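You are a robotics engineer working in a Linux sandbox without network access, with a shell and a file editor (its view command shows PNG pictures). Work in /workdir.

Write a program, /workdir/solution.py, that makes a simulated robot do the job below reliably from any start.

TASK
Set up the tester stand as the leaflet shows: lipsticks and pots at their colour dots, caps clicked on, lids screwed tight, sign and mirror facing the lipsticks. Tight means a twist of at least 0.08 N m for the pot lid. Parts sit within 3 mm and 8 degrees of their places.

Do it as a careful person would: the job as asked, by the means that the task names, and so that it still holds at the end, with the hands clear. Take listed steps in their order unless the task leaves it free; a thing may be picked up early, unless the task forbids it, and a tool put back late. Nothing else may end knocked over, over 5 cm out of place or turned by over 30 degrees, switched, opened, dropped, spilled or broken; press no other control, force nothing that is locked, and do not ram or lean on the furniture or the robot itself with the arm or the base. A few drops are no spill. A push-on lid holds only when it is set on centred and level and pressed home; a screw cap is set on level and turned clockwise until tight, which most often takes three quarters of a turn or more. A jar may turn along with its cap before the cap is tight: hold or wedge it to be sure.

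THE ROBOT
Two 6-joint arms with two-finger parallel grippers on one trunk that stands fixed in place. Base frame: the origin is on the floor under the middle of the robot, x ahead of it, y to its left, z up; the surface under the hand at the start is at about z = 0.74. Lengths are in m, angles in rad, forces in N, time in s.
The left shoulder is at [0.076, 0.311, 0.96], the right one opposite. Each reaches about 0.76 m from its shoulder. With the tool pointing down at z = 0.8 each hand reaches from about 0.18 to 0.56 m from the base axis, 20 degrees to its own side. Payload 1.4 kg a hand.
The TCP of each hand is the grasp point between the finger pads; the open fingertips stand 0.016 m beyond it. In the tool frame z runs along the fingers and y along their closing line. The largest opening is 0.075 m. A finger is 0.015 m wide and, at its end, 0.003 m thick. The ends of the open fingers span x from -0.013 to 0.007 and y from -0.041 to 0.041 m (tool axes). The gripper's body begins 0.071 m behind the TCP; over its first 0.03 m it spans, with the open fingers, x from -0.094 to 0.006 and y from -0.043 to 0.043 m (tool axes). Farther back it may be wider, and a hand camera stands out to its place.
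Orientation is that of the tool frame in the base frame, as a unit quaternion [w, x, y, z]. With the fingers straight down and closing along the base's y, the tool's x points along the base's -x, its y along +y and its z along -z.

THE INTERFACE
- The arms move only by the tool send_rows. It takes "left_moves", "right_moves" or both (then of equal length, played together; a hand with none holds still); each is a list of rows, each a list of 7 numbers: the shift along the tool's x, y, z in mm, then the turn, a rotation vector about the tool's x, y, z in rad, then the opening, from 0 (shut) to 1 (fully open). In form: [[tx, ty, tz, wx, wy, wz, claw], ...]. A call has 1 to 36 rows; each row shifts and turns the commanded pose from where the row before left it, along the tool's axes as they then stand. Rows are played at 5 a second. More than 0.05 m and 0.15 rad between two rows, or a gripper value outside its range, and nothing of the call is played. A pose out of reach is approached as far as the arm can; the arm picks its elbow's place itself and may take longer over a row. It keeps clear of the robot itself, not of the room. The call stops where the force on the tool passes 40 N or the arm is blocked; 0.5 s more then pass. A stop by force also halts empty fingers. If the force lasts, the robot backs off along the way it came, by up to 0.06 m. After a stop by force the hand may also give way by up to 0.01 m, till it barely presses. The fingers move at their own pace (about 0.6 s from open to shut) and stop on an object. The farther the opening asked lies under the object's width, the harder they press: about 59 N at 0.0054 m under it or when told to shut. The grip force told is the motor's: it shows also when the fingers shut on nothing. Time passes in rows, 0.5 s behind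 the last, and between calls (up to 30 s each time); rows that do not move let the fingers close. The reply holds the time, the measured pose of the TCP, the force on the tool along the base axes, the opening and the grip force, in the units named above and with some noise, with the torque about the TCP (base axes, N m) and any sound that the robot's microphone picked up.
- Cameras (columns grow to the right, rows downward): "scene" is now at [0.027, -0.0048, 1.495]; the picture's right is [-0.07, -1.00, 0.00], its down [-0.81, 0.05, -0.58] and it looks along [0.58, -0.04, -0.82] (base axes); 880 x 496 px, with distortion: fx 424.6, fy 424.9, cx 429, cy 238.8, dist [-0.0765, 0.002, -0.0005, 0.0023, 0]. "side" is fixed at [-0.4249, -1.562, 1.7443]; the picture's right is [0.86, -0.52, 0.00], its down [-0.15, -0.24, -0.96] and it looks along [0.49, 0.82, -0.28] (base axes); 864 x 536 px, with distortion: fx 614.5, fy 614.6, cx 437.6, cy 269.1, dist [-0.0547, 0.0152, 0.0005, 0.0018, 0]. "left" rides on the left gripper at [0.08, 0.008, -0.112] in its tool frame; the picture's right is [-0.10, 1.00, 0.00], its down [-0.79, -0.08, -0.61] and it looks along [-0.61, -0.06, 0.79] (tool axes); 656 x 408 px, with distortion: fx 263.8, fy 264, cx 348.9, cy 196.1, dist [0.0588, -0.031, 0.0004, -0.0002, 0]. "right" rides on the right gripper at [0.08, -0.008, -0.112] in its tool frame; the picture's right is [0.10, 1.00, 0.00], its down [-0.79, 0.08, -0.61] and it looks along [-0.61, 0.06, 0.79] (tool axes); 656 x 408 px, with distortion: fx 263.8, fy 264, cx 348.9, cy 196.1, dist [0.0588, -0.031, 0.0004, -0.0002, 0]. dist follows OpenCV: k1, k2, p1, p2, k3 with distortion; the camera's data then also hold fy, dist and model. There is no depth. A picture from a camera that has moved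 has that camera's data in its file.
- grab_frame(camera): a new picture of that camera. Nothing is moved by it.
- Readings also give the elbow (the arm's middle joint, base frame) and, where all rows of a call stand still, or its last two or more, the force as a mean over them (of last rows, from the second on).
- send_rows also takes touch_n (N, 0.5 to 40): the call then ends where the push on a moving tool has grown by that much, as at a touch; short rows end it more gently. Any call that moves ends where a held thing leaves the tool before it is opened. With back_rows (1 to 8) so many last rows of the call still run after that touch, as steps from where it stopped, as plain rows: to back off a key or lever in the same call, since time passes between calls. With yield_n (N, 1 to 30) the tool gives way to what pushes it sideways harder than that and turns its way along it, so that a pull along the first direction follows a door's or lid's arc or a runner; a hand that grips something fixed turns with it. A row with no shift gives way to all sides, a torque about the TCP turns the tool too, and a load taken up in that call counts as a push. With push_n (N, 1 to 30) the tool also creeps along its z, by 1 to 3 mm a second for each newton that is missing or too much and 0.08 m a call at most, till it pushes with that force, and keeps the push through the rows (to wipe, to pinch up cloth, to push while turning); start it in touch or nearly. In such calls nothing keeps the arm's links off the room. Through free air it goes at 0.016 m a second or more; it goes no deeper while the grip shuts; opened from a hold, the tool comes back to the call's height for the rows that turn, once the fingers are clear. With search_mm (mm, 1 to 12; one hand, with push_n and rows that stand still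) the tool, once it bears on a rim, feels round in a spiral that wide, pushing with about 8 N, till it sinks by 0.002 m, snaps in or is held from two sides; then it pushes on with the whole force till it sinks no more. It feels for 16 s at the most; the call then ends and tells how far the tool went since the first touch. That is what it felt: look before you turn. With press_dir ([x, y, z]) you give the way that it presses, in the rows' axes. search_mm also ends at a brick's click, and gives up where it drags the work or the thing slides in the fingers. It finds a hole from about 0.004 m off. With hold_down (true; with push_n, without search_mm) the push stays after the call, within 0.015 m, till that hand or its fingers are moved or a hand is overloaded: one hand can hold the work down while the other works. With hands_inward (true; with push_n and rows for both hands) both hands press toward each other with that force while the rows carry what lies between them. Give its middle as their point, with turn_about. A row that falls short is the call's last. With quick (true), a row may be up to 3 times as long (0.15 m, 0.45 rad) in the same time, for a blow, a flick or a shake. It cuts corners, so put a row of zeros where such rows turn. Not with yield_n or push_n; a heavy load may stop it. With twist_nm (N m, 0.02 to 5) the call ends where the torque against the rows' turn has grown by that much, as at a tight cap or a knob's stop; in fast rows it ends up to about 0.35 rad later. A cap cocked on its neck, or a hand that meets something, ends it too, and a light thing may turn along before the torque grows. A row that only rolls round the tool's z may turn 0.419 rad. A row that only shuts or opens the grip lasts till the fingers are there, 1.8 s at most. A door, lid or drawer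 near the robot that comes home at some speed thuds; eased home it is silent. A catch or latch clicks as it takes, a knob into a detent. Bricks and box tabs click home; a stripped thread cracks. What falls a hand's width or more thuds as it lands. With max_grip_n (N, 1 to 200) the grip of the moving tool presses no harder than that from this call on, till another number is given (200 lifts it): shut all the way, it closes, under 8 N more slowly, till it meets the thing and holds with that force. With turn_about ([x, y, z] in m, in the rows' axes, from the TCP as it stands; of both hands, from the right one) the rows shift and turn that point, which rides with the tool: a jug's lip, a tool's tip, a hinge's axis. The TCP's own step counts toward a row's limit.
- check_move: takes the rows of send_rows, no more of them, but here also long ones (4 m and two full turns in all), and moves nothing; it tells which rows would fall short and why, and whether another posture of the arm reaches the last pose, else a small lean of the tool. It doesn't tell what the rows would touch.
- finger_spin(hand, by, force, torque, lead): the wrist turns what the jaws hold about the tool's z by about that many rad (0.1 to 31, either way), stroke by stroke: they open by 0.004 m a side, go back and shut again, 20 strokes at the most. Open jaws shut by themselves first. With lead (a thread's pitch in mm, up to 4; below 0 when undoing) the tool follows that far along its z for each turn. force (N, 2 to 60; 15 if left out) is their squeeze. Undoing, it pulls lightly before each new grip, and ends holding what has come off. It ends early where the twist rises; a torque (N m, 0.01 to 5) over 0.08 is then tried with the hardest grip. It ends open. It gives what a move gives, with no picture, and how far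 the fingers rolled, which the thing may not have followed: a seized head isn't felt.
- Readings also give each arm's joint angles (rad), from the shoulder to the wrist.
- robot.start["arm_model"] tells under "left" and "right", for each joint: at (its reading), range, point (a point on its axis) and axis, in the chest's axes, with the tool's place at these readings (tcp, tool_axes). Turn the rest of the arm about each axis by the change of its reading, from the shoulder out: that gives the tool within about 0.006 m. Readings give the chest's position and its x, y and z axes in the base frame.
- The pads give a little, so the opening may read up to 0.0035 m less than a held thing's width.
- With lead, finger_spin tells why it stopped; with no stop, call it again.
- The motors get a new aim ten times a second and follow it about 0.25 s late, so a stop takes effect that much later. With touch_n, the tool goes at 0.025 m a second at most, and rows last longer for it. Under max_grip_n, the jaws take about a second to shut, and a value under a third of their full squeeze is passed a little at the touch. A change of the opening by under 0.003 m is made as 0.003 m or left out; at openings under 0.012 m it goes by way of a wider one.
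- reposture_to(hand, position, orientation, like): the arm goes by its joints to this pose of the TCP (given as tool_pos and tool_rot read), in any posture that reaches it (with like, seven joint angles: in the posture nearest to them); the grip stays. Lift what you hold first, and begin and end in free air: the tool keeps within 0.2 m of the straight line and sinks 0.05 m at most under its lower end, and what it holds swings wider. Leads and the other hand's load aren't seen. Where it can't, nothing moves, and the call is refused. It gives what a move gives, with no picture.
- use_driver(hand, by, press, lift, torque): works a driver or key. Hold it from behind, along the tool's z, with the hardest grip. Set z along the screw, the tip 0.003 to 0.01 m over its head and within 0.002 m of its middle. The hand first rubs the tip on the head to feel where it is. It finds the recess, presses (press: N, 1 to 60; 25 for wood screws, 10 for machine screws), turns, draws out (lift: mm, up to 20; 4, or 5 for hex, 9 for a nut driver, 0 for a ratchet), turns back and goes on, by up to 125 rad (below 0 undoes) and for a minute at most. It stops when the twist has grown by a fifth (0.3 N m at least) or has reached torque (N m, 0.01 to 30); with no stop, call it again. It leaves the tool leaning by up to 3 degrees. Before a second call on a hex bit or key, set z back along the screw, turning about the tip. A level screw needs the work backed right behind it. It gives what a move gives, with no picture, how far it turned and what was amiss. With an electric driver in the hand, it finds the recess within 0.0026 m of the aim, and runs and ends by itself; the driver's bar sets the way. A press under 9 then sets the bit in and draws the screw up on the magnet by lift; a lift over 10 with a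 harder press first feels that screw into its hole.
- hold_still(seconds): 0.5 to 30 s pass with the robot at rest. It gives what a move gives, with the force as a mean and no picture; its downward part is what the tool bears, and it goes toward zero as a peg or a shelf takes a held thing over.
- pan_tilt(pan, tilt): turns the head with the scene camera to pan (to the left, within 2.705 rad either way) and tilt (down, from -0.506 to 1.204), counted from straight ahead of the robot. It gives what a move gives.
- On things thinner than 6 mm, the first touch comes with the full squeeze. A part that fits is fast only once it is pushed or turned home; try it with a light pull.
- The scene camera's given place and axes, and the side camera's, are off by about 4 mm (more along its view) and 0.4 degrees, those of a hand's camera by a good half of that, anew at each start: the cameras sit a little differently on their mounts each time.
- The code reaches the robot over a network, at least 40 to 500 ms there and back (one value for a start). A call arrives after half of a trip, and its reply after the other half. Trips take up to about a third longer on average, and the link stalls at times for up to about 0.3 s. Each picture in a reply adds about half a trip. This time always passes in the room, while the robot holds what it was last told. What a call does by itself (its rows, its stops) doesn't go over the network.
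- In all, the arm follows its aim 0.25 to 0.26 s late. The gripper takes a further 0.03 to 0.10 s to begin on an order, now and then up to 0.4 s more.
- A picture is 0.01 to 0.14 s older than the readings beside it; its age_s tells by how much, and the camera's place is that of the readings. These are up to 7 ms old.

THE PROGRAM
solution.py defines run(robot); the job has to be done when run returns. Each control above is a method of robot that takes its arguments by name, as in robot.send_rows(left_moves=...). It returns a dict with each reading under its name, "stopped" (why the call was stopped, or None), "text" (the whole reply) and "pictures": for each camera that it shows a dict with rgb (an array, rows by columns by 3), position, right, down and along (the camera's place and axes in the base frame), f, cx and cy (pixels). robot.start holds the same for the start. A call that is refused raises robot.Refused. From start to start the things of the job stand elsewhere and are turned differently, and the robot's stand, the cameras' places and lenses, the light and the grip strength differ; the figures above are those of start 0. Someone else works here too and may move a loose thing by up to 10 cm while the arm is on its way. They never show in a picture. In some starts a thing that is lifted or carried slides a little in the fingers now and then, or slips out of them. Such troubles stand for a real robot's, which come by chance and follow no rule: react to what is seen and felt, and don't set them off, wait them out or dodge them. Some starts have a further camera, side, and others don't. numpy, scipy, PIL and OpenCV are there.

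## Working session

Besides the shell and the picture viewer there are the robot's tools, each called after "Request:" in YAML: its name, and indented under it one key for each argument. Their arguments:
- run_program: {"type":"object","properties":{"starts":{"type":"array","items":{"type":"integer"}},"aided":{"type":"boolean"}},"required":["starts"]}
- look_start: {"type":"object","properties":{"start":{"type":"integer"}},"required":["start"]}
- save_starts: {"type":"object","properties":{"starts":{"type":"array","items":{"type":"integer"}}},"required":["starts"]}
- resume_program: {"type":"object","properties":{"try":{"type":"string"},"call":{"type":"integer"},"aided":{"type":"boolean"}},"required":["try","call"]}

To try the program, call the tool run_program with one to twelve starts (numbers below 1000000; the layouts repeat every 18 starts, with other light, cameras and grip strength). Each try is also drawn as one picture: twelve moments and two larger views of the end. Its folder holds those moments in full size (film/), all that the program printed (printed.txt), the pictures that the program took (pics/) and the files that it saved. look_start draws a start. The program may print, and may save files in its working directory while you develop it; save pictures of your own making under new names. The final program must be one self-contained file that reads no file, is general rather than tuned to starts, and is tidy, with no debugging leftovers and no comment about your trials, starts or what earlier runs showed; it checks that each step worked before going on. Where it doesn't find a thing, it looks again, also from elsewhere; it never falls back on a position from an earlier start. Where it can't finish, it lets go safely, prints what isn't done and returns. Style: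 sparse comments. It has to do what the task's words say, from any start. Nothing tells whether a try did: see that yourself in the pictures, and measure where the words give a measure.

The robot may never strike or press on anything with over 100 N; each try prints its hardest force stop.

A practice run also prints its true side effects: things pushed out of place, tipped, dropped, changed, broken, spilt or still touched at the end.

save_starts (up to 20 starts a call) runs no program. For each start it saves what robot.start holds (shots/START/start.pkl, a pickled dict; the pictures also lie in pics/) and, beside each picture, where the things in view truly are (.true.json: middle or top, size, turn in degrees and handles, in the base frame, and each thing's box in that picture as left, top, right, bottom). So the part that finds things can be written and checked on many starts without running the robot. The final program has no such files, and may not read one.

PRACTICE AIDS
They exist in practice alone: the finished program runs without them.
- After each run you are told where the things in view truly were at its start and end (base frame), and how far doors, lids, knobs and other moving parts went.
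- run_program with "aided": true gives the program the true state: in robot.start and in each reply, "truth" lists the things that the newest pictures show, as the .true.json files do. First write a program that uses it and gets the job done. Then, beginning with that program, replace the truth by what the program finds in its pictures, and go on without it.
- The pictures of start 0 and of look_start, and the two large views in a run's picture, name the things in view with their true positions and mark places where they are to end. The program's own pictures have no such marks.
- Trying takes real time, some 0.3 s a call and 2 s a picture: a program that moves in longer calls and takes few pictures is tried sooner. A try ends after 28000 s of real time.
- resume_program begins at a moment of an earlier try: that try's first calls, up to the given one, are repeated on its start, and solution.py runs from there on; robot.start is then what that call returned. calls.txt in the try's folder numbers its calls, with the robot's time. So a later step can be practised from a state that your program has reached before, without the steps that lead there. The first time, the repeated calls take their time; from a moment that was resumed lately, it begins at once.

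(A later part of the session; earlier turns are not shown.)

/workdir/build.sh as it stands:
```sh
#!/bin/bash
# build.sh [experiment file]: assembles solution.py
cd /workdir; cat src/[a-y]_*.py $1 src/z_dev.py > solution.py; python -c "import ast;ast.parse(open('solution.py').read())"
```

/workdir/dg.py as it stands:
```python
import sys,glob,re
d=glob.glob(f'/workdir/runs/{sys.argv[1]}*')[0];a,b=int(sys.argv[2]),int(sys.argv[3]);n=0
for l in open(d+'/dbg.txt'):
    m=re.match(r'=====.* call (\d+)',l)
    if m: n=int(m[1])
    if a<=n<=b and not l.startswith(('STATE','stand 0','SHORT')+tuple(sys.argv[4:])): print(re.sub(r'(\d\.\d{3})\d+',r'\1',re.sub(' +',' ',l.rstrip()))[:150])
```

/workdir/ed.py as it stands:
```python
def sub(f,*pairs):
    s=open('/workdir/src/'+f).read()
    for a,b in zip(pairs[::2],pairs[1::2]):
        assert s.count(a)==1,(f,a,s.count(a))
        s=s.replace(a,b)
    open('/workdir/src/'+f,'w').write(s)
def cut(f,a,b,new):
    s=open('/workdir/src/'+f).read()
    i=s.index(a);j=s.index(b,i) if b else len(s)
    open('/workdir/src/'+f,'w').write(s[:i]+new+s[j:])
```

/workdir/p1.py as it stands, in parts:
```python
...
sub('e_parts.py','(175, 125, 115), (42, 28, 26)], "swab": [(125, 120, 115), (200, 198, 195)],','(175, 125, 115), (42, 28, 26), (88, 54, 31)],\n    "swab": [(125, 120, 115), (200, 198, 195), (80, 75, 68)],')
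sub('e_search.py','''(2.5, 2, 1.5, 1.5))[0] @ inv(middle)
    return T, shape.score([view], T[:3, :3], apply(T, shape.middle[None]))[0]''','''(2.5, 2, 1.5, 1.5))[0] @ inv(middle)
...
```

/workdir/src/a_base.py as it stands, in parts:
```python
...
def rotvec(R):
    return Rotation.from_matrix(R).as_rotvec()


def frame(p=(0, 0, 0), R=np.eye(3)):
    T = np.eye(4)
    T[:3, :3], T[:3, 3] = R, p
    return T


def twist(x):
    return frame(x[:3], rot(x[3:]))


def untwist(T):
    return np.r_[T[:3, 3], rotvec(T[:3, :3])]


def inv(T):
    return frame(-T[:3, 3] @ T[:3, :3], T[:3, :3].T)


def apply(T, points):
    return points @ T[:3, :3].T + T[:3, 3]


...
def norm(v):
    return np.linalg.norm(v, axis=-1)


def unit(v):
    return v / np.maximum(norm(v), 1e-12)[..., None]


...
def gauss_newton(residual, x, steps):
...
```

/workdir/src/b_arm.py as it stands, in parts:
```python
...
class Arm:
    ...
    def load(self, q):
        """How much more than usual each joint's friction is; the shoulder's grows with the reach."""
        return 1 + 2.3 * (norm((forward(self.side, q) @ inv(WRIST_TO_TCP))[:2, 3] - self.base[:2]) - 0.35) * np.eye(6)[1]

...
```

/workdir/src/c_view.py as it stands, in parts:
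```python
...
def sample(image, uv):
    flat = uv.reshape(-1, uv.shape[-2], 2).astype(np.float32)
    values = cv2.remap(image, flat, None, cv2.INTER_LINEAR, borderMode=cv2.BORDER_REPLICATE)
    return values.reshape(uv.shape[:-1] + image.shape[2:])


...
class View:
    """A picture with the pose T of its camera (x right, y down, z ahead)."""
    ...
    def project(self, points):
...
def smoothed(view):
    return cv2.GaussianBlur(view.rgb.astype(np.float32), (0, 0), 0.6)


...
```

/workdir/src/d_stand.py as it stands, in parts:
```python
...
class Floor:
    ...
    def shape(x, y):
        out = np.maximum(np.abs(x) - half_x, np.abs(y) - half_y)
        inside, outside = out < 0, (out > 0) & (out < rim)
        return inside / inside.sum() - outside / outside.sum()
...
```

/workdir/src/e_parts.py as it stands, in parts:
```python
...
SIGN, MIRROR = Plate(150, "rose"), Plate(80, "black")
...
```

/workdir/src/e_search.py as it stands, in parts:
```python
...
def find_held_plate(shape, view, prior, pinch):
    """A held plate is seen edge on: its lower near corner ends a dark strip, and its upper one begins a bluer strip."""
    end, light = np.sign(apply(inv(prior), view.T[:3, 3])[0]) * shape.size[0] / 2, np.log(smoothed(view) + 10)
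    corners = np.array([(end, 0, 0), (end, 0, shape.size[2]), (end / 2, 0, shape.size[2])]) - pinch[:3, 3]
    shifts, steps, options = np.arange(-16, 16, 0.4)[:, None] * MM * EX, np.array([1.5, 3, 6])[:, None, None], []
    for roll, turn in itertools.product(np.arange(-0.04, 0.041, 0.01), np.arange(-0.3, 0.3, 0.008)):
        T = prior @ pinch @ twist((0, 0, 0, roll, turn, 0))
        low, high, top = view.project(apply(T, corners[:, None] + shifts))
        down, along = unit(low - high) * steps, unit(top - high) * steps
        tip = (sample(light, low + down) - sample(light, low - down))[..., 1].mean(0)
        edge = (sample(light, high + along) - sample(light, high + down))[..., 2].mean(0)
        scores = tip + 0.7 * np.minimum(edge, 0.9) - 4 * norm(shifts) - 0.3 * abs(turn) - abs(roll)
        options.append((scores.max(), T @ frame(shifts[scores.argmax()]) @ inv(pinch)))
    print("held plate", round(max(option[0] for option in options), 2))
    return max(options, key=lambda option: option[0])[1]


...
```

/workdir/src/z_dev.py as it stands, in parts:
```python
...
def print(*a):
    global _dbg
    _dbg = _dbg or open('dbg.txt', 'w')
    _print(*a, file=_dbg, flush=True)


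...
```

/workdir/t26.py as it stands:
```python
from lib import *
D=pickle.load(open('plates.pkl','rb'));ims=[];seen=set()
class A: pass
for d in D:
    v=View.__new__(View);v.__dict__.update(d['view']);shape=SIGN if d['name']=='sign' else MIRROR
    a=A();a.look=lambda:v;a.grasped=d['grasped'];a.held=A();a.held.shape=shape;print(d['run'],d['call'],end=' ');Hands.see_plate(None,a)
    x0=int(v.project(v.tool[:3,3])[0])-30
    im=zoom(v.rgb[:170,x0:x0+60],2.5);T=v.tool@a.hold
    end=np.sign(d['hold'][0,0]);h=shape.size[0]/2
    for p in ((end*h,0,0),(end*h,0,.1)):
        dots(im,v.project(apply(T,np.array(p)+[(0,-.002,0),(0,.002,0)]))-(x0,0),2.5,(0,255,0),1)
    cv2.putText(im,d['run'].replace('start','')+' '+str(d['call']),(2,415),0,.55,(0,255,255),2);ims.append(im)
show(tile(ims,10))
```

```bash
cd /workdir && cat > t27.py <<'E'
from lib import *
D=pickle.load(open('plates.pkl','rb'))
for d in D:
    if not (d['run'].startswith('040_start8') and d['call']>1300): continue
    v=View.__new__(View);v.__dict__.update(d['view']);shape=SIGN
    prior=v.tool@d['grasped'];pinch=frame(inv(d['grasped'])[:3,3])
    print(pinch[:3,3], rotvec(prior[:3,:3]), prior[:3,2])
    x0=int(v.project(v.tool[:3,3])[0])-30
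    end=np.sign(apply(inv(prior), v.T[:3, 3])[0]) * shape.size[0] / 2
    corners=np.array([(end,0,0),(end,0,.1)])-pinch[:3,3]
    print(v.project(apply(prior@pinch,corners))-(x0,0))
    t=np.array([(20.4,21),(20,62)]) if d['call']==1320 else np.array([(20,14),(20,64)])
    for free in ((0,4,3),(2,4,3)):
        def res(x):
            y=np.zeros(6);y[list(free)]=x
            return (v.project(apply(prior@pinch@twist(y),corners))-(x0,0)-t).ravel()
        x,_=gauss_newton(res,np.zeros(3),8);print(free,x.round(4),res(x).round(1))
E
python t27.py; python dg.py 040_start8 1295 1345 | cut -c1-200 | head -90
```

```text
[-0.0207  0.      0.0971] [ 0.0053 -0.0849 -1.6351] [-0.0552  0.052   0.9971]
[[21.421  33.0637]
 [18.9658 65.7014]]
(0, 4, 3) [-0.0019  0.0513 -0.    ] [-0.1  0.1 -1.7  0.1]
(2, 4, 3) [-0.0118  0.0641 -0.0018] [-0.  -0.  -0.6 -0. ]
[-0.0207  0.      0.0971] [ 0.0023 -0.0972 -1.6435] [-0.0603  0.062   0.9963]
[[21.421  33.0637]
 [18.9658 65.7014]]
(0, 4, 3) [-0.002   0.0918  0.0017] [-0.2  0.1 -1.7  0.1]
(2, 4, 3) [-0.0121  0.1075  0.0001] [-0.1 -0.  -0.6 -0. ]
===== sign left call 1297 2293.2
spot plate 0.41 [0. 0. 0.]
take sign 3.02 True lean 0.0 skew 0.453 0.027 0.087
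sharpen 0.41 0.78 [-0.297 -0.212 -0.037]
sharpen 0.5 0.67 [-1.342 -0.429 -0.036]
miss [ 1.8 -5.6 2.2 15. -7.7 32.9]
sharpen 0.46 0.78 [ 0.144 1.895 -0.047]
sharpen 0.46 0.67 [ 0.564 -1.668 0.041]
miss [ -0.7 1.4 0.1 -5.9 -13.4 23.6]
pinch 0.006 [-0.014 0.002 0.000] [ 7.9 -2.4 0.6]
drawn [-0.022 0.000 0.027] 0.003 [ 8.4 -3. -1.2]
width 0.003 58.5
plate 0.84 [ 0. 0.1 -0. -10.1 14.1 -2.2]
 hover [ 3. -5.2 9.9] [ -97. -209. 3.] [ 3.8 -4.2 -0.3] 0.003
 touch [ 4.1 -7.8 5.5] [ -87. -235. -12.] [-0.3 -3.6 12.1] 0.003
 shoved [ 1.5 -8.3 5.3] [-104. -228. -7.] [ 2.8 -5. 2.9] 0.003
 shoved [ 0.8 -8.5 5. ] [ -96. -122. -9.] [-5.3 3.9 3.7] 0.003
 shoved [ 1.7 -8.3 5.3] [-86. -22. -4.] [-7.1 3.8 3.3] 0.003
 shoved [ 2. -8.7 4.5] [-87. -19. -9.] [-0.6 -2.5 8.9] 0.003
RETRY
plate 0.68 [-0. 0. -0.1 -4.9 5.7 -1.6]
 hover [ 3.3 -4.5 8.6] [ -95. -209. 5.] [0.2 0.8 1.5] 0.003
 touch [12.5 -5.1 -5. ] [ -95. -242. -2.] [1.2 0.2 2.1] 0.003
 shoved [ 9.6 -5.5 -3.4] [-103. -236. -4.] [ 7.6 -4.4 -0.8] 0.003
 shoved [ 8.8 -9.8 -4.3] [-104. -134. -9.] [-4.1 4. -1.4] 0.003
 shoved [ 8.6 -10.5 -9.6] [-101. -23. -2.] [-5.5 4.9 -2.4] 0.003
 shoved [ 8.6 -10.9 -10. ] [-100. -22. -4.] [-4.4 4.9 -1.1] 0.003
RETRY
plate 0.84 [ 0. 0. -0. -9. 12.8 -1.7]
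 hover [ 2.2 -3.1 8. ] [ -94. -210. 8.] [ 5.1 -5.3 0.2] 0.003
 touch [11.5 -4.7 -4.7] [ -93. -245. -2.] [ 1.7 -0.4 1.9] 0.003
 shoved [ 8.7 -5.6 -3.5] [-101. -237. -3.] [ 7.3 -5.4 -1.9] 0.003
 shoved [ 8.3 -9.1 -4.7] [-100. -128. -6.] [-3.2 4.3 -1.3] 0.003
 shoved [ 7.8 -9.5 -9.5] [-96. -21. -2.] [-5.9 3.9 -2.5] 0.003
 shoved [ 7.9 -9.9 -10. ] [-94. -18. -4.] [-4.5 4.4 -1.8] 0.003
RETRY
plate 0.74 [-0. 0. -0. -7.8 9.4 -0.2]
 hover [ 7.8 -6.2 7.8] [-101. -215. 7.] [ 0.8 -0.1 0.7] 0.003
 touch [10.7 -5. -6.6] [ -96. -228. 5.] [1.3 0.7 2.1] 0.003
 shoved [ 6.6 -5. -3.4] [-102. -230. -1.] [ 7.6 -5.4 -1.3] 0.003
 shoved [ 6.6 -9.6 -4.5] [-103. -124. -5.] [-3.3 4.2 -1. ] 0.003
 shoved [ 6.5 -10.4 -10.2] [-96. -19. 0.] [-5.8 4.7 -1.1] 0.003
 shoved [ 7.1 -11.1 -11.4] [-93. -16. -3.] [-4.8 4.4 -2.2] 0.003
RETRY
plate 0.84 [ -0. 0. -0. -11. 14.6 -1.4]
 hover [ 6.4 -5.9 8.2] [-102. -225. 4.] [1.4 0.2 1.2] 0.003
 touch [ 9.9 -9.5 -5.3] [-115. -239. 5.] [1.9 0.1 2.2] 0.003
 shoved [ 7.3 -8.4 -4.9] [-115. -232. 4.] [ 7.5 -4.6 -0.9] 0.003
 shoved [ 7.2 -12.1 -5.1] [-109. -124. -8.] [-4.1 3.2 -2.1] 0.003
 shoved [ 7.1 -10.9 -10.1] [-95. -20. -5.] [-5.6 4.8 -2. ] 0.003
 shoved [ 7.3 -11.2 -10.4] [-92. -16. -6.] [-6.2 5. -2.1] 0.003
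RETRY
plate 0.79 [ -0. 0. -0.1 -10. 13.4 -1.7]
 hover [ 6.9 -4.8 7.8] [ -94. -216. 6.] [1.1 0.2 1.1] 0.003
 touch [10. -7.7 -5.8] [-106. -228. -4.] [0.8 0.1 2.3] 0.003
 shoved [ 6.5 -6.9 -4.9] [-109. -226. -9.] [ 6.6 -3.8 -0.5] 0.003
 shoved [ 6.5 -11.2 -5. ] [-109. -124. -7.] [-4. 3.1 -0.9] 0.003
 shoved [ 6.6 -9.5 -8.4] [-98. -18. -1.] [-4.9 4.5 -1.7] 0.003
 shoved [ 6.9 -10.1 -8.4] [-97. -17. -1.] [-5.4 5.4 -1.5] 0.003
RETRY
SETBACK in fit: the sign does not go in
plate 0.79 [ 0. 0. -0. -8.9 11.2 -1.7]
SETBACK in fit: the stand is not where it was
SETBACK the stand is not where it was call 1407
down [-1.4 -2.6 12.4 -3.8 -3.1 -5.9]
seated sign 0.13 [-0.2 0. 0. ] [-0.003 0. ]
seated sign 0.05 [0. 0. 0.1] [ 0. -0.]
seated sign 0.08 [-0. 0. -0.4] [ 0. -0.]
SETBACK no sign is in sight and in reach call 1435
seated sign 0.0 [0. 0. 0.] [0. 0.]
seated sign 0.11 [-0.1 0.4 -0.4] [ 0. -0.001]
seated sign 0.09 [ 0.2 0.2 -0.5] [-0.001 -0.001]
SETBACK no sign is in sight and in reach call 1487
seated sign 0.19 [ 0.3 -0.1 -0. ] [-0.001 0. ]
The tester stand is set up.
cpu 169 calls 1521
```

```bash
cd /workdir && cat > t27.py <<'E'
from lib import *
D=pickle.load(open('plates.pkl','rb'))
for d in D:
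    if not (d['run'].startswith('040_start8') and d['call']>1300): continue
    v=View.__new__(View);v.__dict__.update(d['view']);shape=SIGN
    prior=v.tool@d['grasped'];pinch=frame(inv(d['grasped'])[:3,3])
    x0=int(v.project(v.tool[:3,3])[0])-30
    print(v.rgb[10:75:3,x0+20].tolist())
    T=find_held_plate(shape,v,prior,pinch);print(untwist(inv(prior@pinch)@T@pinch))
    end=np.sign(apply(inv(prior), v.T[:3, 3])[0]) * shape.size[0] / 2
    light=np.log(smoothed(v)+10)
    corners = np.array([(end, 0, 0), (end, 0, shape.size[2]), (end / 2, 0, shape.size[2])]) - pinch[:3, 3]
    steps=np.array([1.5, 3, 6])[:, None, None]
    for roll in (-.01,0,.01):
        T=prior@pinch@twist((0,0,0,roll,.0513,0))
        low, high, top = v.project(apply(T, corners[:, None] + np.array([[-.0019,0,0]])))
        down, along = unit(low - high) * steps, unit(top - high) * steps
        print(low-(x0,0),high-(x0,0),(sample(light, low + down) - sample(light, low - down))[..., 1].ravel(),(sample(light, high + along) - sample(light, high + down))[..., 2].ravel())
E
python t27.py
```

```text
[[123, 107, 85], [119, 102, 81], [119, 102, 80], [117, 98, 81], [104, 69, 62], [104, 67, 65], [102, 67, 65], [101, 67, 63], [101, 64, 65], [98, 60, 60], [102, 62, 61], [100, 62, 61], [101, 61, 62], [99, 61, 61], [95, 57, 57], [96, 58, 58], [95, 52, 57], [116, 66, 83], [144, 102, 123], [142, 100, 118], [140, 94, 113], [138, 91, 111]]
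held plate 0.81
[-0.0004  0.     -0.0001 -0.     -0.132   0.    ]
[[18.8166 21.3482]] [[18.4474 62.3345]] [0.2278 0.3134 0.3641] [0.3449 0.5544 0.5805]
[[20.2824 21.1723]] [[18.3303 62.3474]] [0.2421 0.3441 0.3855] [0.3423 0.5451 0.5722]
[[21.7491 20.9975]] [[18.2132 62.3601]] [0.2646 0.3694 0.4089] [0.3359 0.5345 0.5602]
[[122, 106, 85], [120, 95, 81], [106, 67, 63], [105, 64, 65], [105, 64, 65], [103, 63, 62], [103, 63, 63], [104, 65, 65], [100, 59, 60], [101, 60, 62], [101, 60, 62], [99, 58, 58], [99, 60, 60], [97, 56, 58], [97, 57, 59], [96, 56, 58], [97, 55, 56], [95, 49, 56], [124, 73, 90], [132, 85, 103], [129, 84, 101], [133, 87, 107]]
held plate 0.72
[ 0.0004  0.      0.0001  0.     -0.14    0.    ]
[[18.8166 21.3482]] [[18.4474 62.3345]] [-0.0162  0.021   0.1097] [0.3539 0.4796 0.5005]
[[20.2824 21.1723]] [[18.3303 62.3474]] [-0.0077  0.0454  0.1189] [0.3559 0.4771 0.4972]
[[21.7491 20.9975]] [[18.2132 62.3601]] [0.0604 0.1297 0.2572] [0.3545 0.4748 0.4919]
```

```bash
cd /workdir && python - <<'E'
from ed import *
sub('e_search.py','''        scores = tip + 0.7 * np.minimum(edge, 0.9) - 4 * norm(shifts) - 0.3 * abs(turn) - abs(roll)
''','''        strip = ((high - low) * unit(top - high)).sum(1) > 15
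        scores = strip * (tip + 0.7 * np.minimum(edge, 0.9)) - 4 * norm(shifts) - 0.3 * abs(turn) - abs(roll)
''')
E
./build.sh; python t26.py | tail -16; cat src/g_kinds.py src/i_plan.py
```

```text
040_start8 618 held plate 0.8
plate 0.9 [  0.4   0.1   0.   -1.3 -20.2   3. ]
040_start8 1281 held plate 0.91
plate 0.85 [ 0.8 -0.   0.   2.8  3.8  1.5]
040_start8 1320 held plate 0.69
plate 1.0 [-2.3  0.1  0.1 -0.9 51.7 -7.2]
040_start8 1333 held plate 0.67
plate 0.95 [-2.3  0.2  0.2 -0.7 91.7 -8.2]
040_start9 439 held plate 0.83
plate 1.0 [ 1.6  0.1 -0.   2.9 -4.8  3.7]
040_start9 1168 held plate 0.96
plate 0.91 [ 8.8  0.1  0.   3.4 -4.5  3.2]
040_start9 1181 held plate 1.04
plate 0.86 [ 8.8  0.1  0.   3.9 -4.4  2.6]
040_start9 1405 held plate 0.58
plate 0.74 [ 1.2  0.  -0.  -1.3  4.1 -1.2]
# ---------------------------------------------------------------- the parts and their places

class Kind:
    """A sort of part. Holds are pairs of height and width in mm; only the first serves to seat it."""

    def __init__(self, name, shape, hand, holds, squeeze, lean, clue=None, tilts=(0,), count=1):
        self.name, self.shape, self.hand, self.holds, self.squeeze = name, shape, hand, holds, squeeze
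        self.lean, self.clue, self.tilts, self.count = lean, clue, tilts, count


POTS = [Kind(shade + " pot", pot(shade), "right", [(23, 35.6), (34, 29)], 30, 30, ("white", [0.042], shade))
        for shade in ("green", "yellow", "blue")]
LIDS = Kind("lid", LID, "right", [(10, 34.6)], 20, 0, ("gold", [0.016], None), count=3)
SWAB_CUP = Kind("swab cup", CUP, "right", [(36, 32.8), (26, 32.8), (44, 32.8), (13, 32.8)], 30, 30, ("copper", [0.027], None),
                (0, 50, 90))
LIPSTICKS = [Kind(shade + " lipstick", lipstick(shade), "left", [(23, 18.6), (15, 18.6), (39, 14.6)], 20, 30,
                  ("gold", [0.013, 0.042], shade), (0, 30, 60, 90))
             for shade in ("red", "orange", "pink", "purple", "brown")]
CAPS = Kind("cap", CAP, "left", [(28, 20), (20, 20), (35, 20)], 14, 20, ("clear", [0.017, 0.049], None), (0, 90, 180), 5)
THE_MIRROR = Kind("mirror", MIRROR, "right", [], 8, 30)
THE_SIGN = Kind("sign", SIGN, "left", [], 8, 30)
KINDS = [THE_MIRROR, THE_SIGN, *POTS, SWAB_CUP, LIDS, *(LIPSTICKS[i] for i in (0, 2, 3, 1, 4)), CAPS]
LEAST_SCORE = 0.3
# what is fixed on the mats, in their own frames: the plates' holders and the lipsticks' hoops
HOLDERS = {THE_SIGN: (0, (0, 0.089, 0.006)), THE_MIRROR: (1, (0.044, 0.089, 0.006))}
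HOOPS = np.array([(25, -36, 6), (-25, -36, 6), (75, -96, 6), (0, -96, 6), (-75, -96, 6)]) * MM


class Seat:
    """A place in the stand's frame, with the height at which a part's foot first meets it."""

    def __init__(self, kind, x, y, floor, rim, beneath=None):
        self.kind, self.beneath = kind, beneath
        self.T, self.depth = frame(np.array([x, y, floor]) * MM), (rim - floor) * MM

    def reach(self, grasp):
        """How deep the part goes in before the fingers have to let go."""
        return self.depth if self.beneath else min(self.depth, grasp.height - 9 * MM)


HOLE_FLOOR, SLOT_FLOOR = 10, 20
POT_SEATS = [Seat(kind, x, POCKET_Y, DECK, POCKET_TOP) for kind, x in zip(POTS, POCKETS)]
LIPSTICK_SEATS = [Seat(kind, x, HOLE_Y, HOLE_FLOOR, STEP_TOP) for kind, x in zip(LIPSTICKS, HOLES)]
STEPS = [POT_SEATS,
         [Seat(LIDS, x, POCKET_Y, DECK + 28.6, DECK + 35.6, seat) for x, seat in zip(POCKETS, POT_SEATS)],
         [Seat(SWAB_CUP, RING, POCKET_Y, DECK, POCKET_TOP)],
         LIPSTICK_SEATS,
         [Seat(CAPS, x, HOLE_Y, HOLE_FLOOR + 30, HOLE_FLOOR + 68, seat) for x, seat in zip(HOLES, LIPSTICK_SEATS)],
         [Seat(THE_MIRROR, 86, SLOT_Y, SLOT_FLOOR, RAIL_TOP)],
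         [Seat(THE_SIGN, -48, SLOT_Y, SLOT_FLOOR, RAIL_TOP)]]
SPARE_SLOT = Seat(THE_MIRROR, -20, SLOT_Y, SLOT_FLOOR, RAIL_TOP)


class Part:
    def __init__(self, kind, T, seat=None):
        self.kind, self.shape, self.T, self.seat = kind, kind.shape, T, seat

    def middle(self):
        return apply(self.T, self.shape.middle)

    def solid(self):
        return solid(self.T, np.maximum(self.shape.size, (0, 0.01, 0)), self.shape.round)

    def hide(self, view):
        view.hide(apply(self.T, self.shape.hull), 1)


class Table:
    """What is known of the things on the table."""

    def __init__(self, stand):
        self.stand, self.parts, self.failures, self.handy = stand, [], [], {}

    def see_fixtures(self, view):
        self.mats = find_mats(view)
        bins = [find_fixture(view, BIN, apply(mat, np.array([x, -0.035, 0])), 0.008)[0]
                for mat, x in zip(self.mats, (-0.241, 0.241))]
        self.leaflet = find_fixture(view, LEAFLET, (self.mats[0] + self.mats[1])[:2, 3] / 2 + (0.24, 0), 0.07,
                                    np.radians(30), (-0.08, -0.04, 0, 0.04, 0.08))[0]
        self.fixed = [ROBOT_PLATE, block((-0.21, 0, 0), (0.21, 0.1, 0.3), self.leaflet)]
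        self.fixed += [solid(T, BIN.size + (0.004, 0.004, 0.004)) for T in bins]
        self.fixed += [solid(self.mats[0] @ frame(at), (0.029, 0.029, 0.008), True) for at in HOOPS]
        self.fixed += [solid(self.holder(kind), (0.8 * kind.shape.size[0], 0.02, 0.012)) for kind in HOLDERS]

    def place_stand(self, T):
        T = flattened(T)
        for part in self.parts:
            if part.seat:
                part.T = T @ inv(self.stand) @ part.T
        self.stand = T

    def obstacles(self, *without):
        boxes = [block(low, high, self.stand) for low, high in STAND_OUTLINE]
        return self.fixed + boxes + [part.solid() for part in self.parts if part not in without]

    def loose(self, kind):
        return [part for part in self.parts if part.kind is kind and part.seat in (None, SPARE_SLOT)]

    def sitter(self, seat):
        return next((part for part in self.parts if part.seat is seat), None)

    def missing(self, kind):
        return kind.count - sum(part.kind is kind for part in self.parts)

    def holder(self, kind):
        mat, at = HOLDERS[kind]
        return self.mats[mat] @ frame(at)

    def failed_at(self, T, turn=0.4):
        """How often a try has failed with the tool near this pose."""
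        return sum(norm((T - F)[:3, 3]) < 0.035 and norm(rotvec(T[:3, :3].T @ F[:3, :3])) <= turn for F in self.failures)

    def identify(self, views, kinds):
        """Finds the loose parts of these kinds anew."""
        views, before = [view.copy() for view in views], self.parts
        self.parts = [part for part in self.parts if part.seat or part.kind not in kinds]
        for part, view in itertools.product(self.parts, views):
            if part.seat or part.kind is THE_MIRROR:
                part.hide(view)
        for kind in kinds:
            wanted = self.missing(kind)
            if kind is CAPS:
                for view in views:
                    for at in HOOPS:
                        view.hide(apply(self.mats[0], round_edge(at / MM + 7 * EZ, 14, 1, 12)[:, :3]), 1)
                    view.hide(apply(self.stand, STAND.hull), 1)
                    view.hide(apply(self.leaflet, LEAFLET.hull), 1)
                    for part in self.parts:
                        part.hide(view)
            if not wanted:
                continue
            if kind in HOLDERS:
                found = [find_plate(kind.shape, views, T, 0.012) for T in [self.holder(kind)] + [part.T for part in before if part.kind is kind]]
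            else:
                found = [search(kind.shape, views, self.mats, xy, kind.tilts)
                         for xy in likely_spots(views, kind.clue, self.obstacles(), 3 * wanted + 1)]
            found = [(score, T) for score, T in found if score > LEAST_SCORE]
            for score, T in sorted(found, key=lambda pair: -pair[0] * 0.8 ** self.failed_at(pair[1], np.pi)):
                if wanted and clearance(apply(T, np.outer((0.3, 0.5, 0.7, 0.9), kind.shape.size * EZ)), self.obstacles()) > 0.002:
                    wanted -= 1
                    self.parts.append(Part(kind, T))
                    print("found", kind.name, round(score, 2), self.parts[-1].middle(), T[:3, 2].round(2))
                    for view in views if kind is not THE_SIGN else ():
                        self.parts[-1].hide(view)

    def around(self, part):
        """The obstacles other than the part and what it sits on or bears."""
        return self.obstacles(*(other for other in self.parts if norm((other.middle() - part.middle())[:2]) < 0.008))

    def in_sight(self, part, eye):
        points = apply(part.T, part.shape.middle + np.outer((-0.3, 0, 0.3, 0.45), part.shape.size * EZ))
        return 1 - screened(points, eye, self.around(part)).mean()

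    def unhidden(self, view, part):
        """The view without what stands before the part."""
        view, eye, reach = view.copy(), view.T[:3, 3], norm(part.shape.size) / 2 + 0.02
        across = unit(np.cross(part.middle() - eye, view.T[:3, 1]))
        points = part.middle() + lattice(reach, reach / 16)[:, :2] @ (across, unit(np.cross(part.middle() - eye, across)))
        radius = int(view.f[0] * reach / 16 / norm(part.middle() - eye)) + 1
        for u, v in view.project(points)[screened(points, eye, self.around(part))].astype(int).tolist():
            cv2.circle(view.free, (u, v), radius, 0, -1)
        return view

    def spot(self, part, views):
        """Finds the part anew near where it was. A single view may only confirm its pose."""
        views, R = [self.unhidden(view, part) for view in views], part.T[:3, :3]
        if part.kind in HOLDERS:
            score, T = find_plate(part.shape, views, part.T, 0.012)
            print("spot plate", round(score, 2), (T - part.T)[:3, 3])
        else:
            tilt = np.degrees(np.arccos(np.clip(R[2, 2], -1, 1)))
            leaning = bool(abs(wrap(tilt, 90)) > 7)
            tilt = tilt if leaning else round(tilt / 90) * 90
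            angles = np.array([heading(R[:, 2] if tilt % 180 else R[:, 0]), np.radians(tilt)])
            centre = part.middle()
            for step in (0.003, 0.002, 0.001):
                score, centre, angles, _ = climb(part.shape, views, self.mats, centre, angles, step, leaning)
            T, other = posed(part.shape, centre, attitude(*angles)), search(part.shape, views, self.mats, centre[:2], part.kind.tilts)
            print("spot", len(views), part.kind.name, round(score, 2), round(other[0], 2), (centre - part.middle()) * 1e3)
            if len(views) == 1 and (other[0] > score + 0.05 or norm(centre - part.middle()) > 0.006):
                return False
            score, T = other if other[0] > score + 0.04 else (score, T)
        if score < LEAST_SCORE * (1.1 if len(views) == 1 else 0.7):
            return False
        part.T = T
        return True

    def sharpen(self, part, view):
        """Fits the part's edges where enough of it shows; tells whether it seems to be there still."""
        view = self.unhidden(view, part)
        shown = part.shape.match(view, part.T[:3, :3], part.middle()[None], 0)[1][0]
        lean = 0.05 if abs(wrap(np.arccos(np.clip(part.T[2, 2], -1, 1)), np.pi / 2)) > 0.1 else 0.008
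        ray = unit(part.middle() - view.T[:3, 3])
        slope = np.clip(0.25 * ray[:2] / max(-ray[2], 0.1), -1.5, 1.5)
        T, score = fit_shape(part.shape, view, part.T, np.eye(3), (0.004, 0.004, 0.001), (lean, lean, 0.1), slope)
        print("sharpen", round(score, 2), round(shown, 2), (apply(T, part.shape.middle) - part.middle()) * 1e3)
        if shown > 0.35 and score > 0.7 * LEAST_SCORE:
            part.T = T
        return shown < 0.35 or score > 0.45 * LEAST_SCORE


# ---------------------------------------------------------------- choosing grasps

SPINS = np.radians(np.arange(0, 360, 10))


class Grasp:
    """The tool's pose on a part when it closes (G), and once the pads have turned the part square to them."""

    def __init__(self, height, width, R, cost=0.0, skew=np.zeros(3), depth=6, aside=np.zeros(3)):
        lower = max(depth * -R[2, 2] + 6 * abs(R[2, 0]) - 6, 0)
        self.pad = (height + lower) * MM * EZ + aside
        self.square = frame(self.pad - R[:, 2] * (16 - depth) * MM, R)
        self.G = frame(self.pad, rot(skew)) @ frame(-self.pad) @ self.square
        self.height, self.width, self.cost, self.skew = height * MM, width * MM, cost, norm(skew)
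        self.opening = round(self.width + 0.014 + 0.02 * self.skew, 3)
        self.key = (height, width, *R[2].round(2))


def side_grasps(kind, holds, leans):
    for (height, width), lean in itertools.product(holds, np.radians(leans)):
        for spin in SPINS[::9] if 35 < width < 36 else SPINS:
            yield height, width, rot(spin * EZ) @ pointing(0, lean), 0.1 * kind.holds.index((height, width))


def cramped_grasps(kind, R):
    """Grasps on a lying part that are shallow or askew, and those from end to end."""
    leans = [*range(-140, -39, 10), *range(40, 141, 10)]
    ends = [(kind.shape.size[2] / MM / 2, kind.shape.size[2] / MM, rot(spin * EZ) @ rot(np.pi / 2 * EY) @ rot(roll * EZ), 0.3)
            for spin in SPINS for roll in (np.pi / 2, -np.pi / 2)] if kind is CAPS else []
    for height, width, axes, cost in [*side_grasps(kind, kind.holds, leans), *ends]:
        if R[2] @ axes[:, 2] < -0.54 and abs(R[2] @ axes[:, 1]) < 0.4:
            for skew, depth in itertools.product((0, -0.2, 0.2) + (-0.45, 0.45) * bool(width < 40), (6, 3.5)):
                yield height, width, axes, cost + 1.5 * abs(skew) + 0.1 * (6 - depth), R[2] * skew, depth
                if width > 40 and depth < 6:
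                    yield height, width, axes, cost + 1.5 * abs(skew) + 0.8, R[2] * skew, depth, R[2] * 0.005


def plate_grasps(kind):
    """A plate is pinched near enough to one end for the camera to see it; at a slant if an upright hand falls short."""
    for lean, spin, slant in itertools.product(np.radians(range(-10, 11, 5)), (0, np.pi), np.radians(range(-32, 33, 2))):
        aside = -np.cos(spin) * max(kind.shape.size[0] / 2 - 0.055, 0)
        yield 87, 4, rot(spin * EZ) @ pointing(0, lean), 4 * abs(slant) + 2 * abs(lean), slant * EX, 6, aside * EX


def way_out(T):
    return unit(EZ - T[:3, 2])


def awkwardness(arm, T):
    """What a pose costs for its lean, its roll and its nearness to the joints' ends; None if out of reach."""
    q = arm.joints(T) if T[2, 2] < -0.54 else None
    if q is None or arm.joints(shifted(T, 0.018 * EZ)) is None:
        return None
    margin = min((q - Q_LOW).min(), (Q_HIGH - q).min())
    return (np.arccos(min(-T[2, 2], 1)) + 0.15 * abs(q[5]) + 0.1 * abs(q[4] - np.pi / 2) + 4 * max(0.08 - margin, 0)
            + max(1.05 - q[2], 0) + 3 * max(0.8 - q[2], 0))


class Planner:
    """Finds a grasp that works where a part lies and where it is to go."""

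    def __init__(self, table, arm, part):
        self.table, self.arm, self.part, self.kind = table, arm, part, part.kind
        self.obstacles = table.obstacles(part)

    def tightness(self, T, opening, obstacles):
        """What a pose and the way to it cost for want of room; None if the hand does not fit."""
        points = apply(T, hand_points(opening))
        over = points[:, 2] - level(self.table.mats, points)
        if over.min() < 1.5 * MM or over[hand_points(opening)[:, 2] < -0.02].min() < 6 * MM:
            return None
        gap = 0.009
        for back in (0, 0.012, 0.028, 0.05):
            gap = min(gap, clearance(points + way_out(T) * back, obstacles, 0.009))
            if gap < 2 * MM:
                return None
        q, over = self.arm.joints(T), self.arm.joints(shifted(T, 0.07 * EZ))
        room = min(self.arm.room(q), self.arm.room(q if over is None else over))
        if room < 0.015 or clearance(apply(self.arm.model(np.r_[q[:5], 0], 0), WRIST_POINTS), obstacles) < 0.012:
            return None
        return 14000 * (0.009 - gap) ** 2 + 25 * (0.05 - room) + 1.2 * self.table.failed_at(T)

    def landing(self, grasp, goals, obstacles):
        """The cost and the pose of the best of the goals for a part held in this way."""
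        options = [(awkwardness(self.arm, goal @ grasp.square), goal) for goal in goals]
        best = None
        for cost, goal in sorted((pair for pair in options if pair[0] is not None), key=lambda pair: pair[0])[:14]:
            if best and best[0] < cost + 0.05:
                break
            tight = self.tightness(goal @ grasp.square, round(grasp.width + 0.009, 3), obstacles)
            if tight is not None and (not best or cost + tight < best[0]):
                best = cost + tight, goal
        return best

    def transfer(self, T, ways, goals, obstacles):
        """The cheapest of cost, grasp and goal for the part at T; goals gives the poses to try for a grasp."""
        grasps = [Grasp(*way) for way in ways if T[2, :3] @ way[2][:, 2] < -0.54]
        options = [(awkwardness(self.arm, T @ grasp.G), grasp) for grasp in grasps]
        options = sorted(((cost + grasp.cost, grasp) for cost, grasp in options if cost is not None), key=lambda pair: pair[0])
        best, landings = None, {}
        for cost, grasp in options:
            key = grasp.key, self.kind in HOLDERS and grasp.square[1, 1] > 0
            if best and best[0] < cost + min(landing[0] for landing in landings.values() if landing) + 0.05:
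                break
            if landings.get(key, True) is None:
                continue
            tight = self.tightness(T @ grasp.G, grasp.opening, self.obstacles)
            if tight is None or tight > 0.3:
                narrow = self.tightness(T @ grasp.G, round(grasp.opening - 0.006, 3), self.obstacles)
                if narrow is not None and (tight is None or narrow + 0.2 < tight):
                    tight, grasp.opening = narrow + 0.2, round(grasp.opening - 0.006, 3)
            if tight is None:
                continue
            if T is self.part.T:
                tight += 0.6 * (1 - self.table.in_sight(self.part, (T @ grasp.G @ self.arm.mount)[:3, 3]))
            if key not in landings:
                landings[key] = self.landing(grasp, goals(grasp), obstacles)
            if landings[key] and (not best or cost + tight + landings[key][0] < best[0]):
                best = cost + tight + landings[key][0], grasp
        landing = best and self.landing(best[1], goals(best[1]), obstacles)
        return landing and (*best, landing[1])

    def to_seat(self, seat):
        kind = self.kind
        spins = [0] if kind in HOLDERS else SPINS[::2] if kind.shape.round else SPINS[::9]
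        ways = plate_grasps(kind) if kind in HOLDERS else side_grasps(kind, kind.holds[:1], range(-kind.lean, kind.lean + 1, 5))
        beneath = seat.beneath and self.table.sitter(seat.beneath)

        def goals(grasp):
            return [self.table.stand @ seat.T @ upright(0, 0, seat.depth - seat.reach(grasp), spin) for spin in spins]

        return self.transfer(self.part.T, ways, goals, self.table.obstacles(self.part, beneath))

    def free_spots(self):
        spots = [np.array([x, -self.arm.side * y, TABLE]) for x in (0.35, 0.31, 0.39, 0.27) for y in (0.3, 0.25, 0.35, 0.2, 0.41)]
        obstacles = self.obstacles + [solid(mat, MAT.size) for mat in self.table.mats]
        return sorted(spots, key=lambda p: -round(clearance(p[None] + 0.005 * EZ, obstacles, 0.075), 2))[:3]

    def to_upright(self, T):
        goals = [upright(*p, spin) for p in self.free_spots() for spin in SPINS[::2]]
        leans = range(-20, 56, 5) if T[2, 2] > 0.9 else range(-50, 56, 5)
        return self.transfer(T, side_grasps(self.kind, self.kind.holds, leans), lambda grasp: goals, self.obstacles)

    def lying_poses(self):
        """Poses in which the part may be laid down near the robot, and whether it can be stood up from there."""
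        shape, known = self.kind.shape, self.table.handy
        for spot, turn in itertools.product(self.free_spots(), (120, -120, 180, 100, -100, 145, -145, 60, -60, 25, -25)):
            R = attitude(heading(spot - self.arm.base) + np.radians(turn), np.pi / 2)
            T, key = posed(shape, spot + shape.height(R) * EZ, R), (*shape.size, *spot, turn)
            if key not in known:
                known[key] = abs(turn) > 90 and bool(self.to_upright(T))
            yield T, known[key]

    def to_lying(self):
        plain = list(side_grasps(self.kind, self.kind.holds, [*range(-140, -49, 10), *range(50, 141, 10)]))
        for wanted, ways in itertools.product((True, False), (plain, list(cramped_grasps(self.kind, self.part.T[:3, :3])))):
            poses = [T for T, handy in self.lying_poses() if handy == wanted]
            found = self.transfer(self.part.T, ways, lambda grasp: [T @ upright(0, 0, 0, -heading(grasp.square[:3, 2])) for T in poses],
                                  self.obstacles)
            if found:
                return found[0] + 1.5 * (not wanted), *found[1:]
        return None

    def plan(self, seat):
        """The next move of the part toward its seat: cost, grasp, goal, and whether that is the seat."""
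        found = self.to_seat(seat)
        if found:
            return *found, True
        if self.kind not in HOLDERS:
            found = self.to_upright(self.part.T)
            if self.part.T[2, 2] < 0.9 and (not found or found[0] > 2.6):
                lying = self.to_lying()
                found = lying if not found or lying and lying[0] < found[0] and self.part.T[0, 3] > 0.42 else found
        return found and (found[0] + 1, *found[1:], False)
```

```bash
cd /workdir && free -g; df -h . | tail -1; du -sh runs; mkdir -p old/v41 && cp src/*.py old/v41/; cat src/z_dev.py
```

```text
               total        used        free      shared  buff/cache   available
Mem:               3           0           3           0           0           3
Swap:              0           0           0
/dev/vda        252G  7.3G   74G   9% /
5.2G	runs
_print, _dbg, _rec = print, None, [None]


def print(*a):
    global _dbg
    _dbg = _dbg or open('dbg.txt', 'w')
    _print(*a, file=_dbg, flush=True)


class Recorder:
    """Development only: keeps every call and reply."""
    def __init__(s, robot):
        s.robot, s.Refused, s.log = robot, robot.Refused, []
        s.start, s.clock = robot.start, robot.start['clock']
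        s.truth = robot.start.get('truth')
        s.log.append(('start', {}, s.pack(robot.start)))
    def pack(s, r):
        r = dict(r)
        r['pictures'] = {c: {**p, 'rgb': cv2.imencode('.png', p['rgb'])[1]} for c, p in (r.get('pictures') or {}).items() if c != 'side'}
        return r
    def __getattr__(s, name):
        def call(**k):
            try: r = getattr(s.robot, name)(**k)
            except s.Refused as e:
                print('REFUSED', name, e); raise
            s.log.append((name, k, s.pack(r)))
            if r.get('truth') and k.get('camera') == 'scene': s.truth = r['truth']
            s.clock = r.get('clock', getattr(s, 'clock', 0))
            if r.get('stopped'): print('STOPPED', len(s.log) - 1, r['stopped'])
            if 'out of reach' in r['text']: print('SHORT', len(s.log) - 1, [l for l in r['text'].split('\n') if 'out of reach' in l][0][55:])
            for line in r['text'].split('\n'):
                if 'sound' in line or 'hear' in line: print('SOUND', len(s.log) - 1, line)
            return r
        return call


_run = run


def run(robot):
    import pickle, traceback, time
    np.set_printoptions(precision=4, suppress=True, linewidth=170)
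    rec = _rec[0] = Recorder(robot)
    try:
        _run(rec)
    except Exception:
        print(traceback.format_exc()); _print(traceback.format_exc()[-600:])
    finally:
        print('cpu', round(time.process_time()), 'calls', len(rec.log))
        pickle.dump(rec.log, open('log.pkl', 'wb'))


def say(*a):
    print(*a); _print(*a)


_marks = [None]


def mark(job):
    n = getattr(job, 'base', 0) + len(job.robot.log) - 1
    if n != _marks[0]:
        _marks[0] = n; save_state(job, 'c%04d' % n)


def keep_views(views):
    import pickle
    with open('views.pkl', 'ab') as f:
        pickle.dump((len(_rec[0].log) - 1, [{**{k: x for k, x in v.__dict__.items() if k not in ('rgb', 'free')}, 'png': cv2.imencode('.png', v.rgb)[1], 'free': cv2.imencode('.png', v.free)[1]} for v in views]), f)


def save_state(job, name):
    import pickle
    t, seats = job.table, [s for step in STEPS for s in step] + [SPARE_SLOT]
    pickle.dump(dict(new=True, tight=[seats.index(s) for s in job.tight],
        arms={h: dict(x=a.x, lag=a.lag, command=a.command, opening=a.opening, q=a.q, width=a.width, sightings=job.sightings[a],
                      held=a.held and t.parts.index(a.held), hold=getattr(a, 'hold', None), grasped=getattr(a, 'grasped', None), aim=a.aim) for h, a in job.arms.items()},
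        base=getattr(job, 'base', 0) + len(job.robot.log) - 1, active=job.active and job.active.name, head=job.head, stands=job.stands,
        table={k: v for k, v in t.__dict__.items() if k != 'parts'},
        parts=[(p.kind.name, p.T, p.seat and seats.index(p.seat)) for p in t.parts]), open(name + '.state', 'wb'))
    print('STATE', name, 'call', getattr(job, 'base', 0) + len(job.robot.log) - 1, job.robot.clock)


def load_state(job, pattern='*/*'):
    import pickle, glob
    found = [(sum(norm(v['q'] - job.arms[h].q) for h, v in d['arms'].items()), f, d) for f in sorted(glob.glob('/workdir/runs/' + pattern + '.state'))[::-1] for d in [pickle.load(open(f, 'rb'))]]
    gap, f, d = min(found, key=lambda x: x[0])
    print('LOADED', f, gap)
    job.base = d.get('base', 0)
    seats = [s for step in STEPS for s in step] + [SPARE_SLOT]
    job.tight = {seats[i] for i in d.get('tight', ())}
    t = job.table = Table.__new__(Table)
    t.failures = []; t.handy = {}; t.__dict__.update(d['table']); t.parts = []
    for name, T, seat in d['parts']:
        if name == 'hoop': continue
        t.parts.append(Part([k for k in KINDS if k.name == name][0], T)); t.parts[-1].seat = None if seat is None else seats[seat]
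    for h, v in d['arms'].items():
        a = job.arms[h]; a.tune(v['x']); job.sightings[a] = v['sightings']
        a.lag, a.command, a.opening, a.q, a.width, a.hold = v['lag'] if d.get('new') else a.lag, v['command'], v['opening'], v['q'], v['width'], v['hold']
        a.grasped, a.aim = v.get('grasped'), v.get('aim', forward(a.side, a.command))
        a.held = None if v['held'] is None else t.parts[v['held']]
    job.active, job.head, job.stands = job.arms.get(d['active']), d['head'], d['stands']


_fit_shape, _fits = fit_shape, []


def fit_shape(shape, view, T, *a, **k):
    import pickle, inspect
    out = _fit_shape(shape, view, T, *a, **k)
    name = [x.name for x in KINDS if x.shape.bodies is shape.bodies][0]
    with open('fits.pkl', 'ab') as f:
        pickle.dump(dict(who=inspect.stack(0)[1].function, name=name, T0=T, T=out[0], call=_rec[0] and len(_rec[0].log) - 1,
                         view={k: v for k, v in view.__dict__.items() if k not in ('rgb', 'free')}, free=cv2.imencode('.png', view.free)[1]), f)
    return out
```

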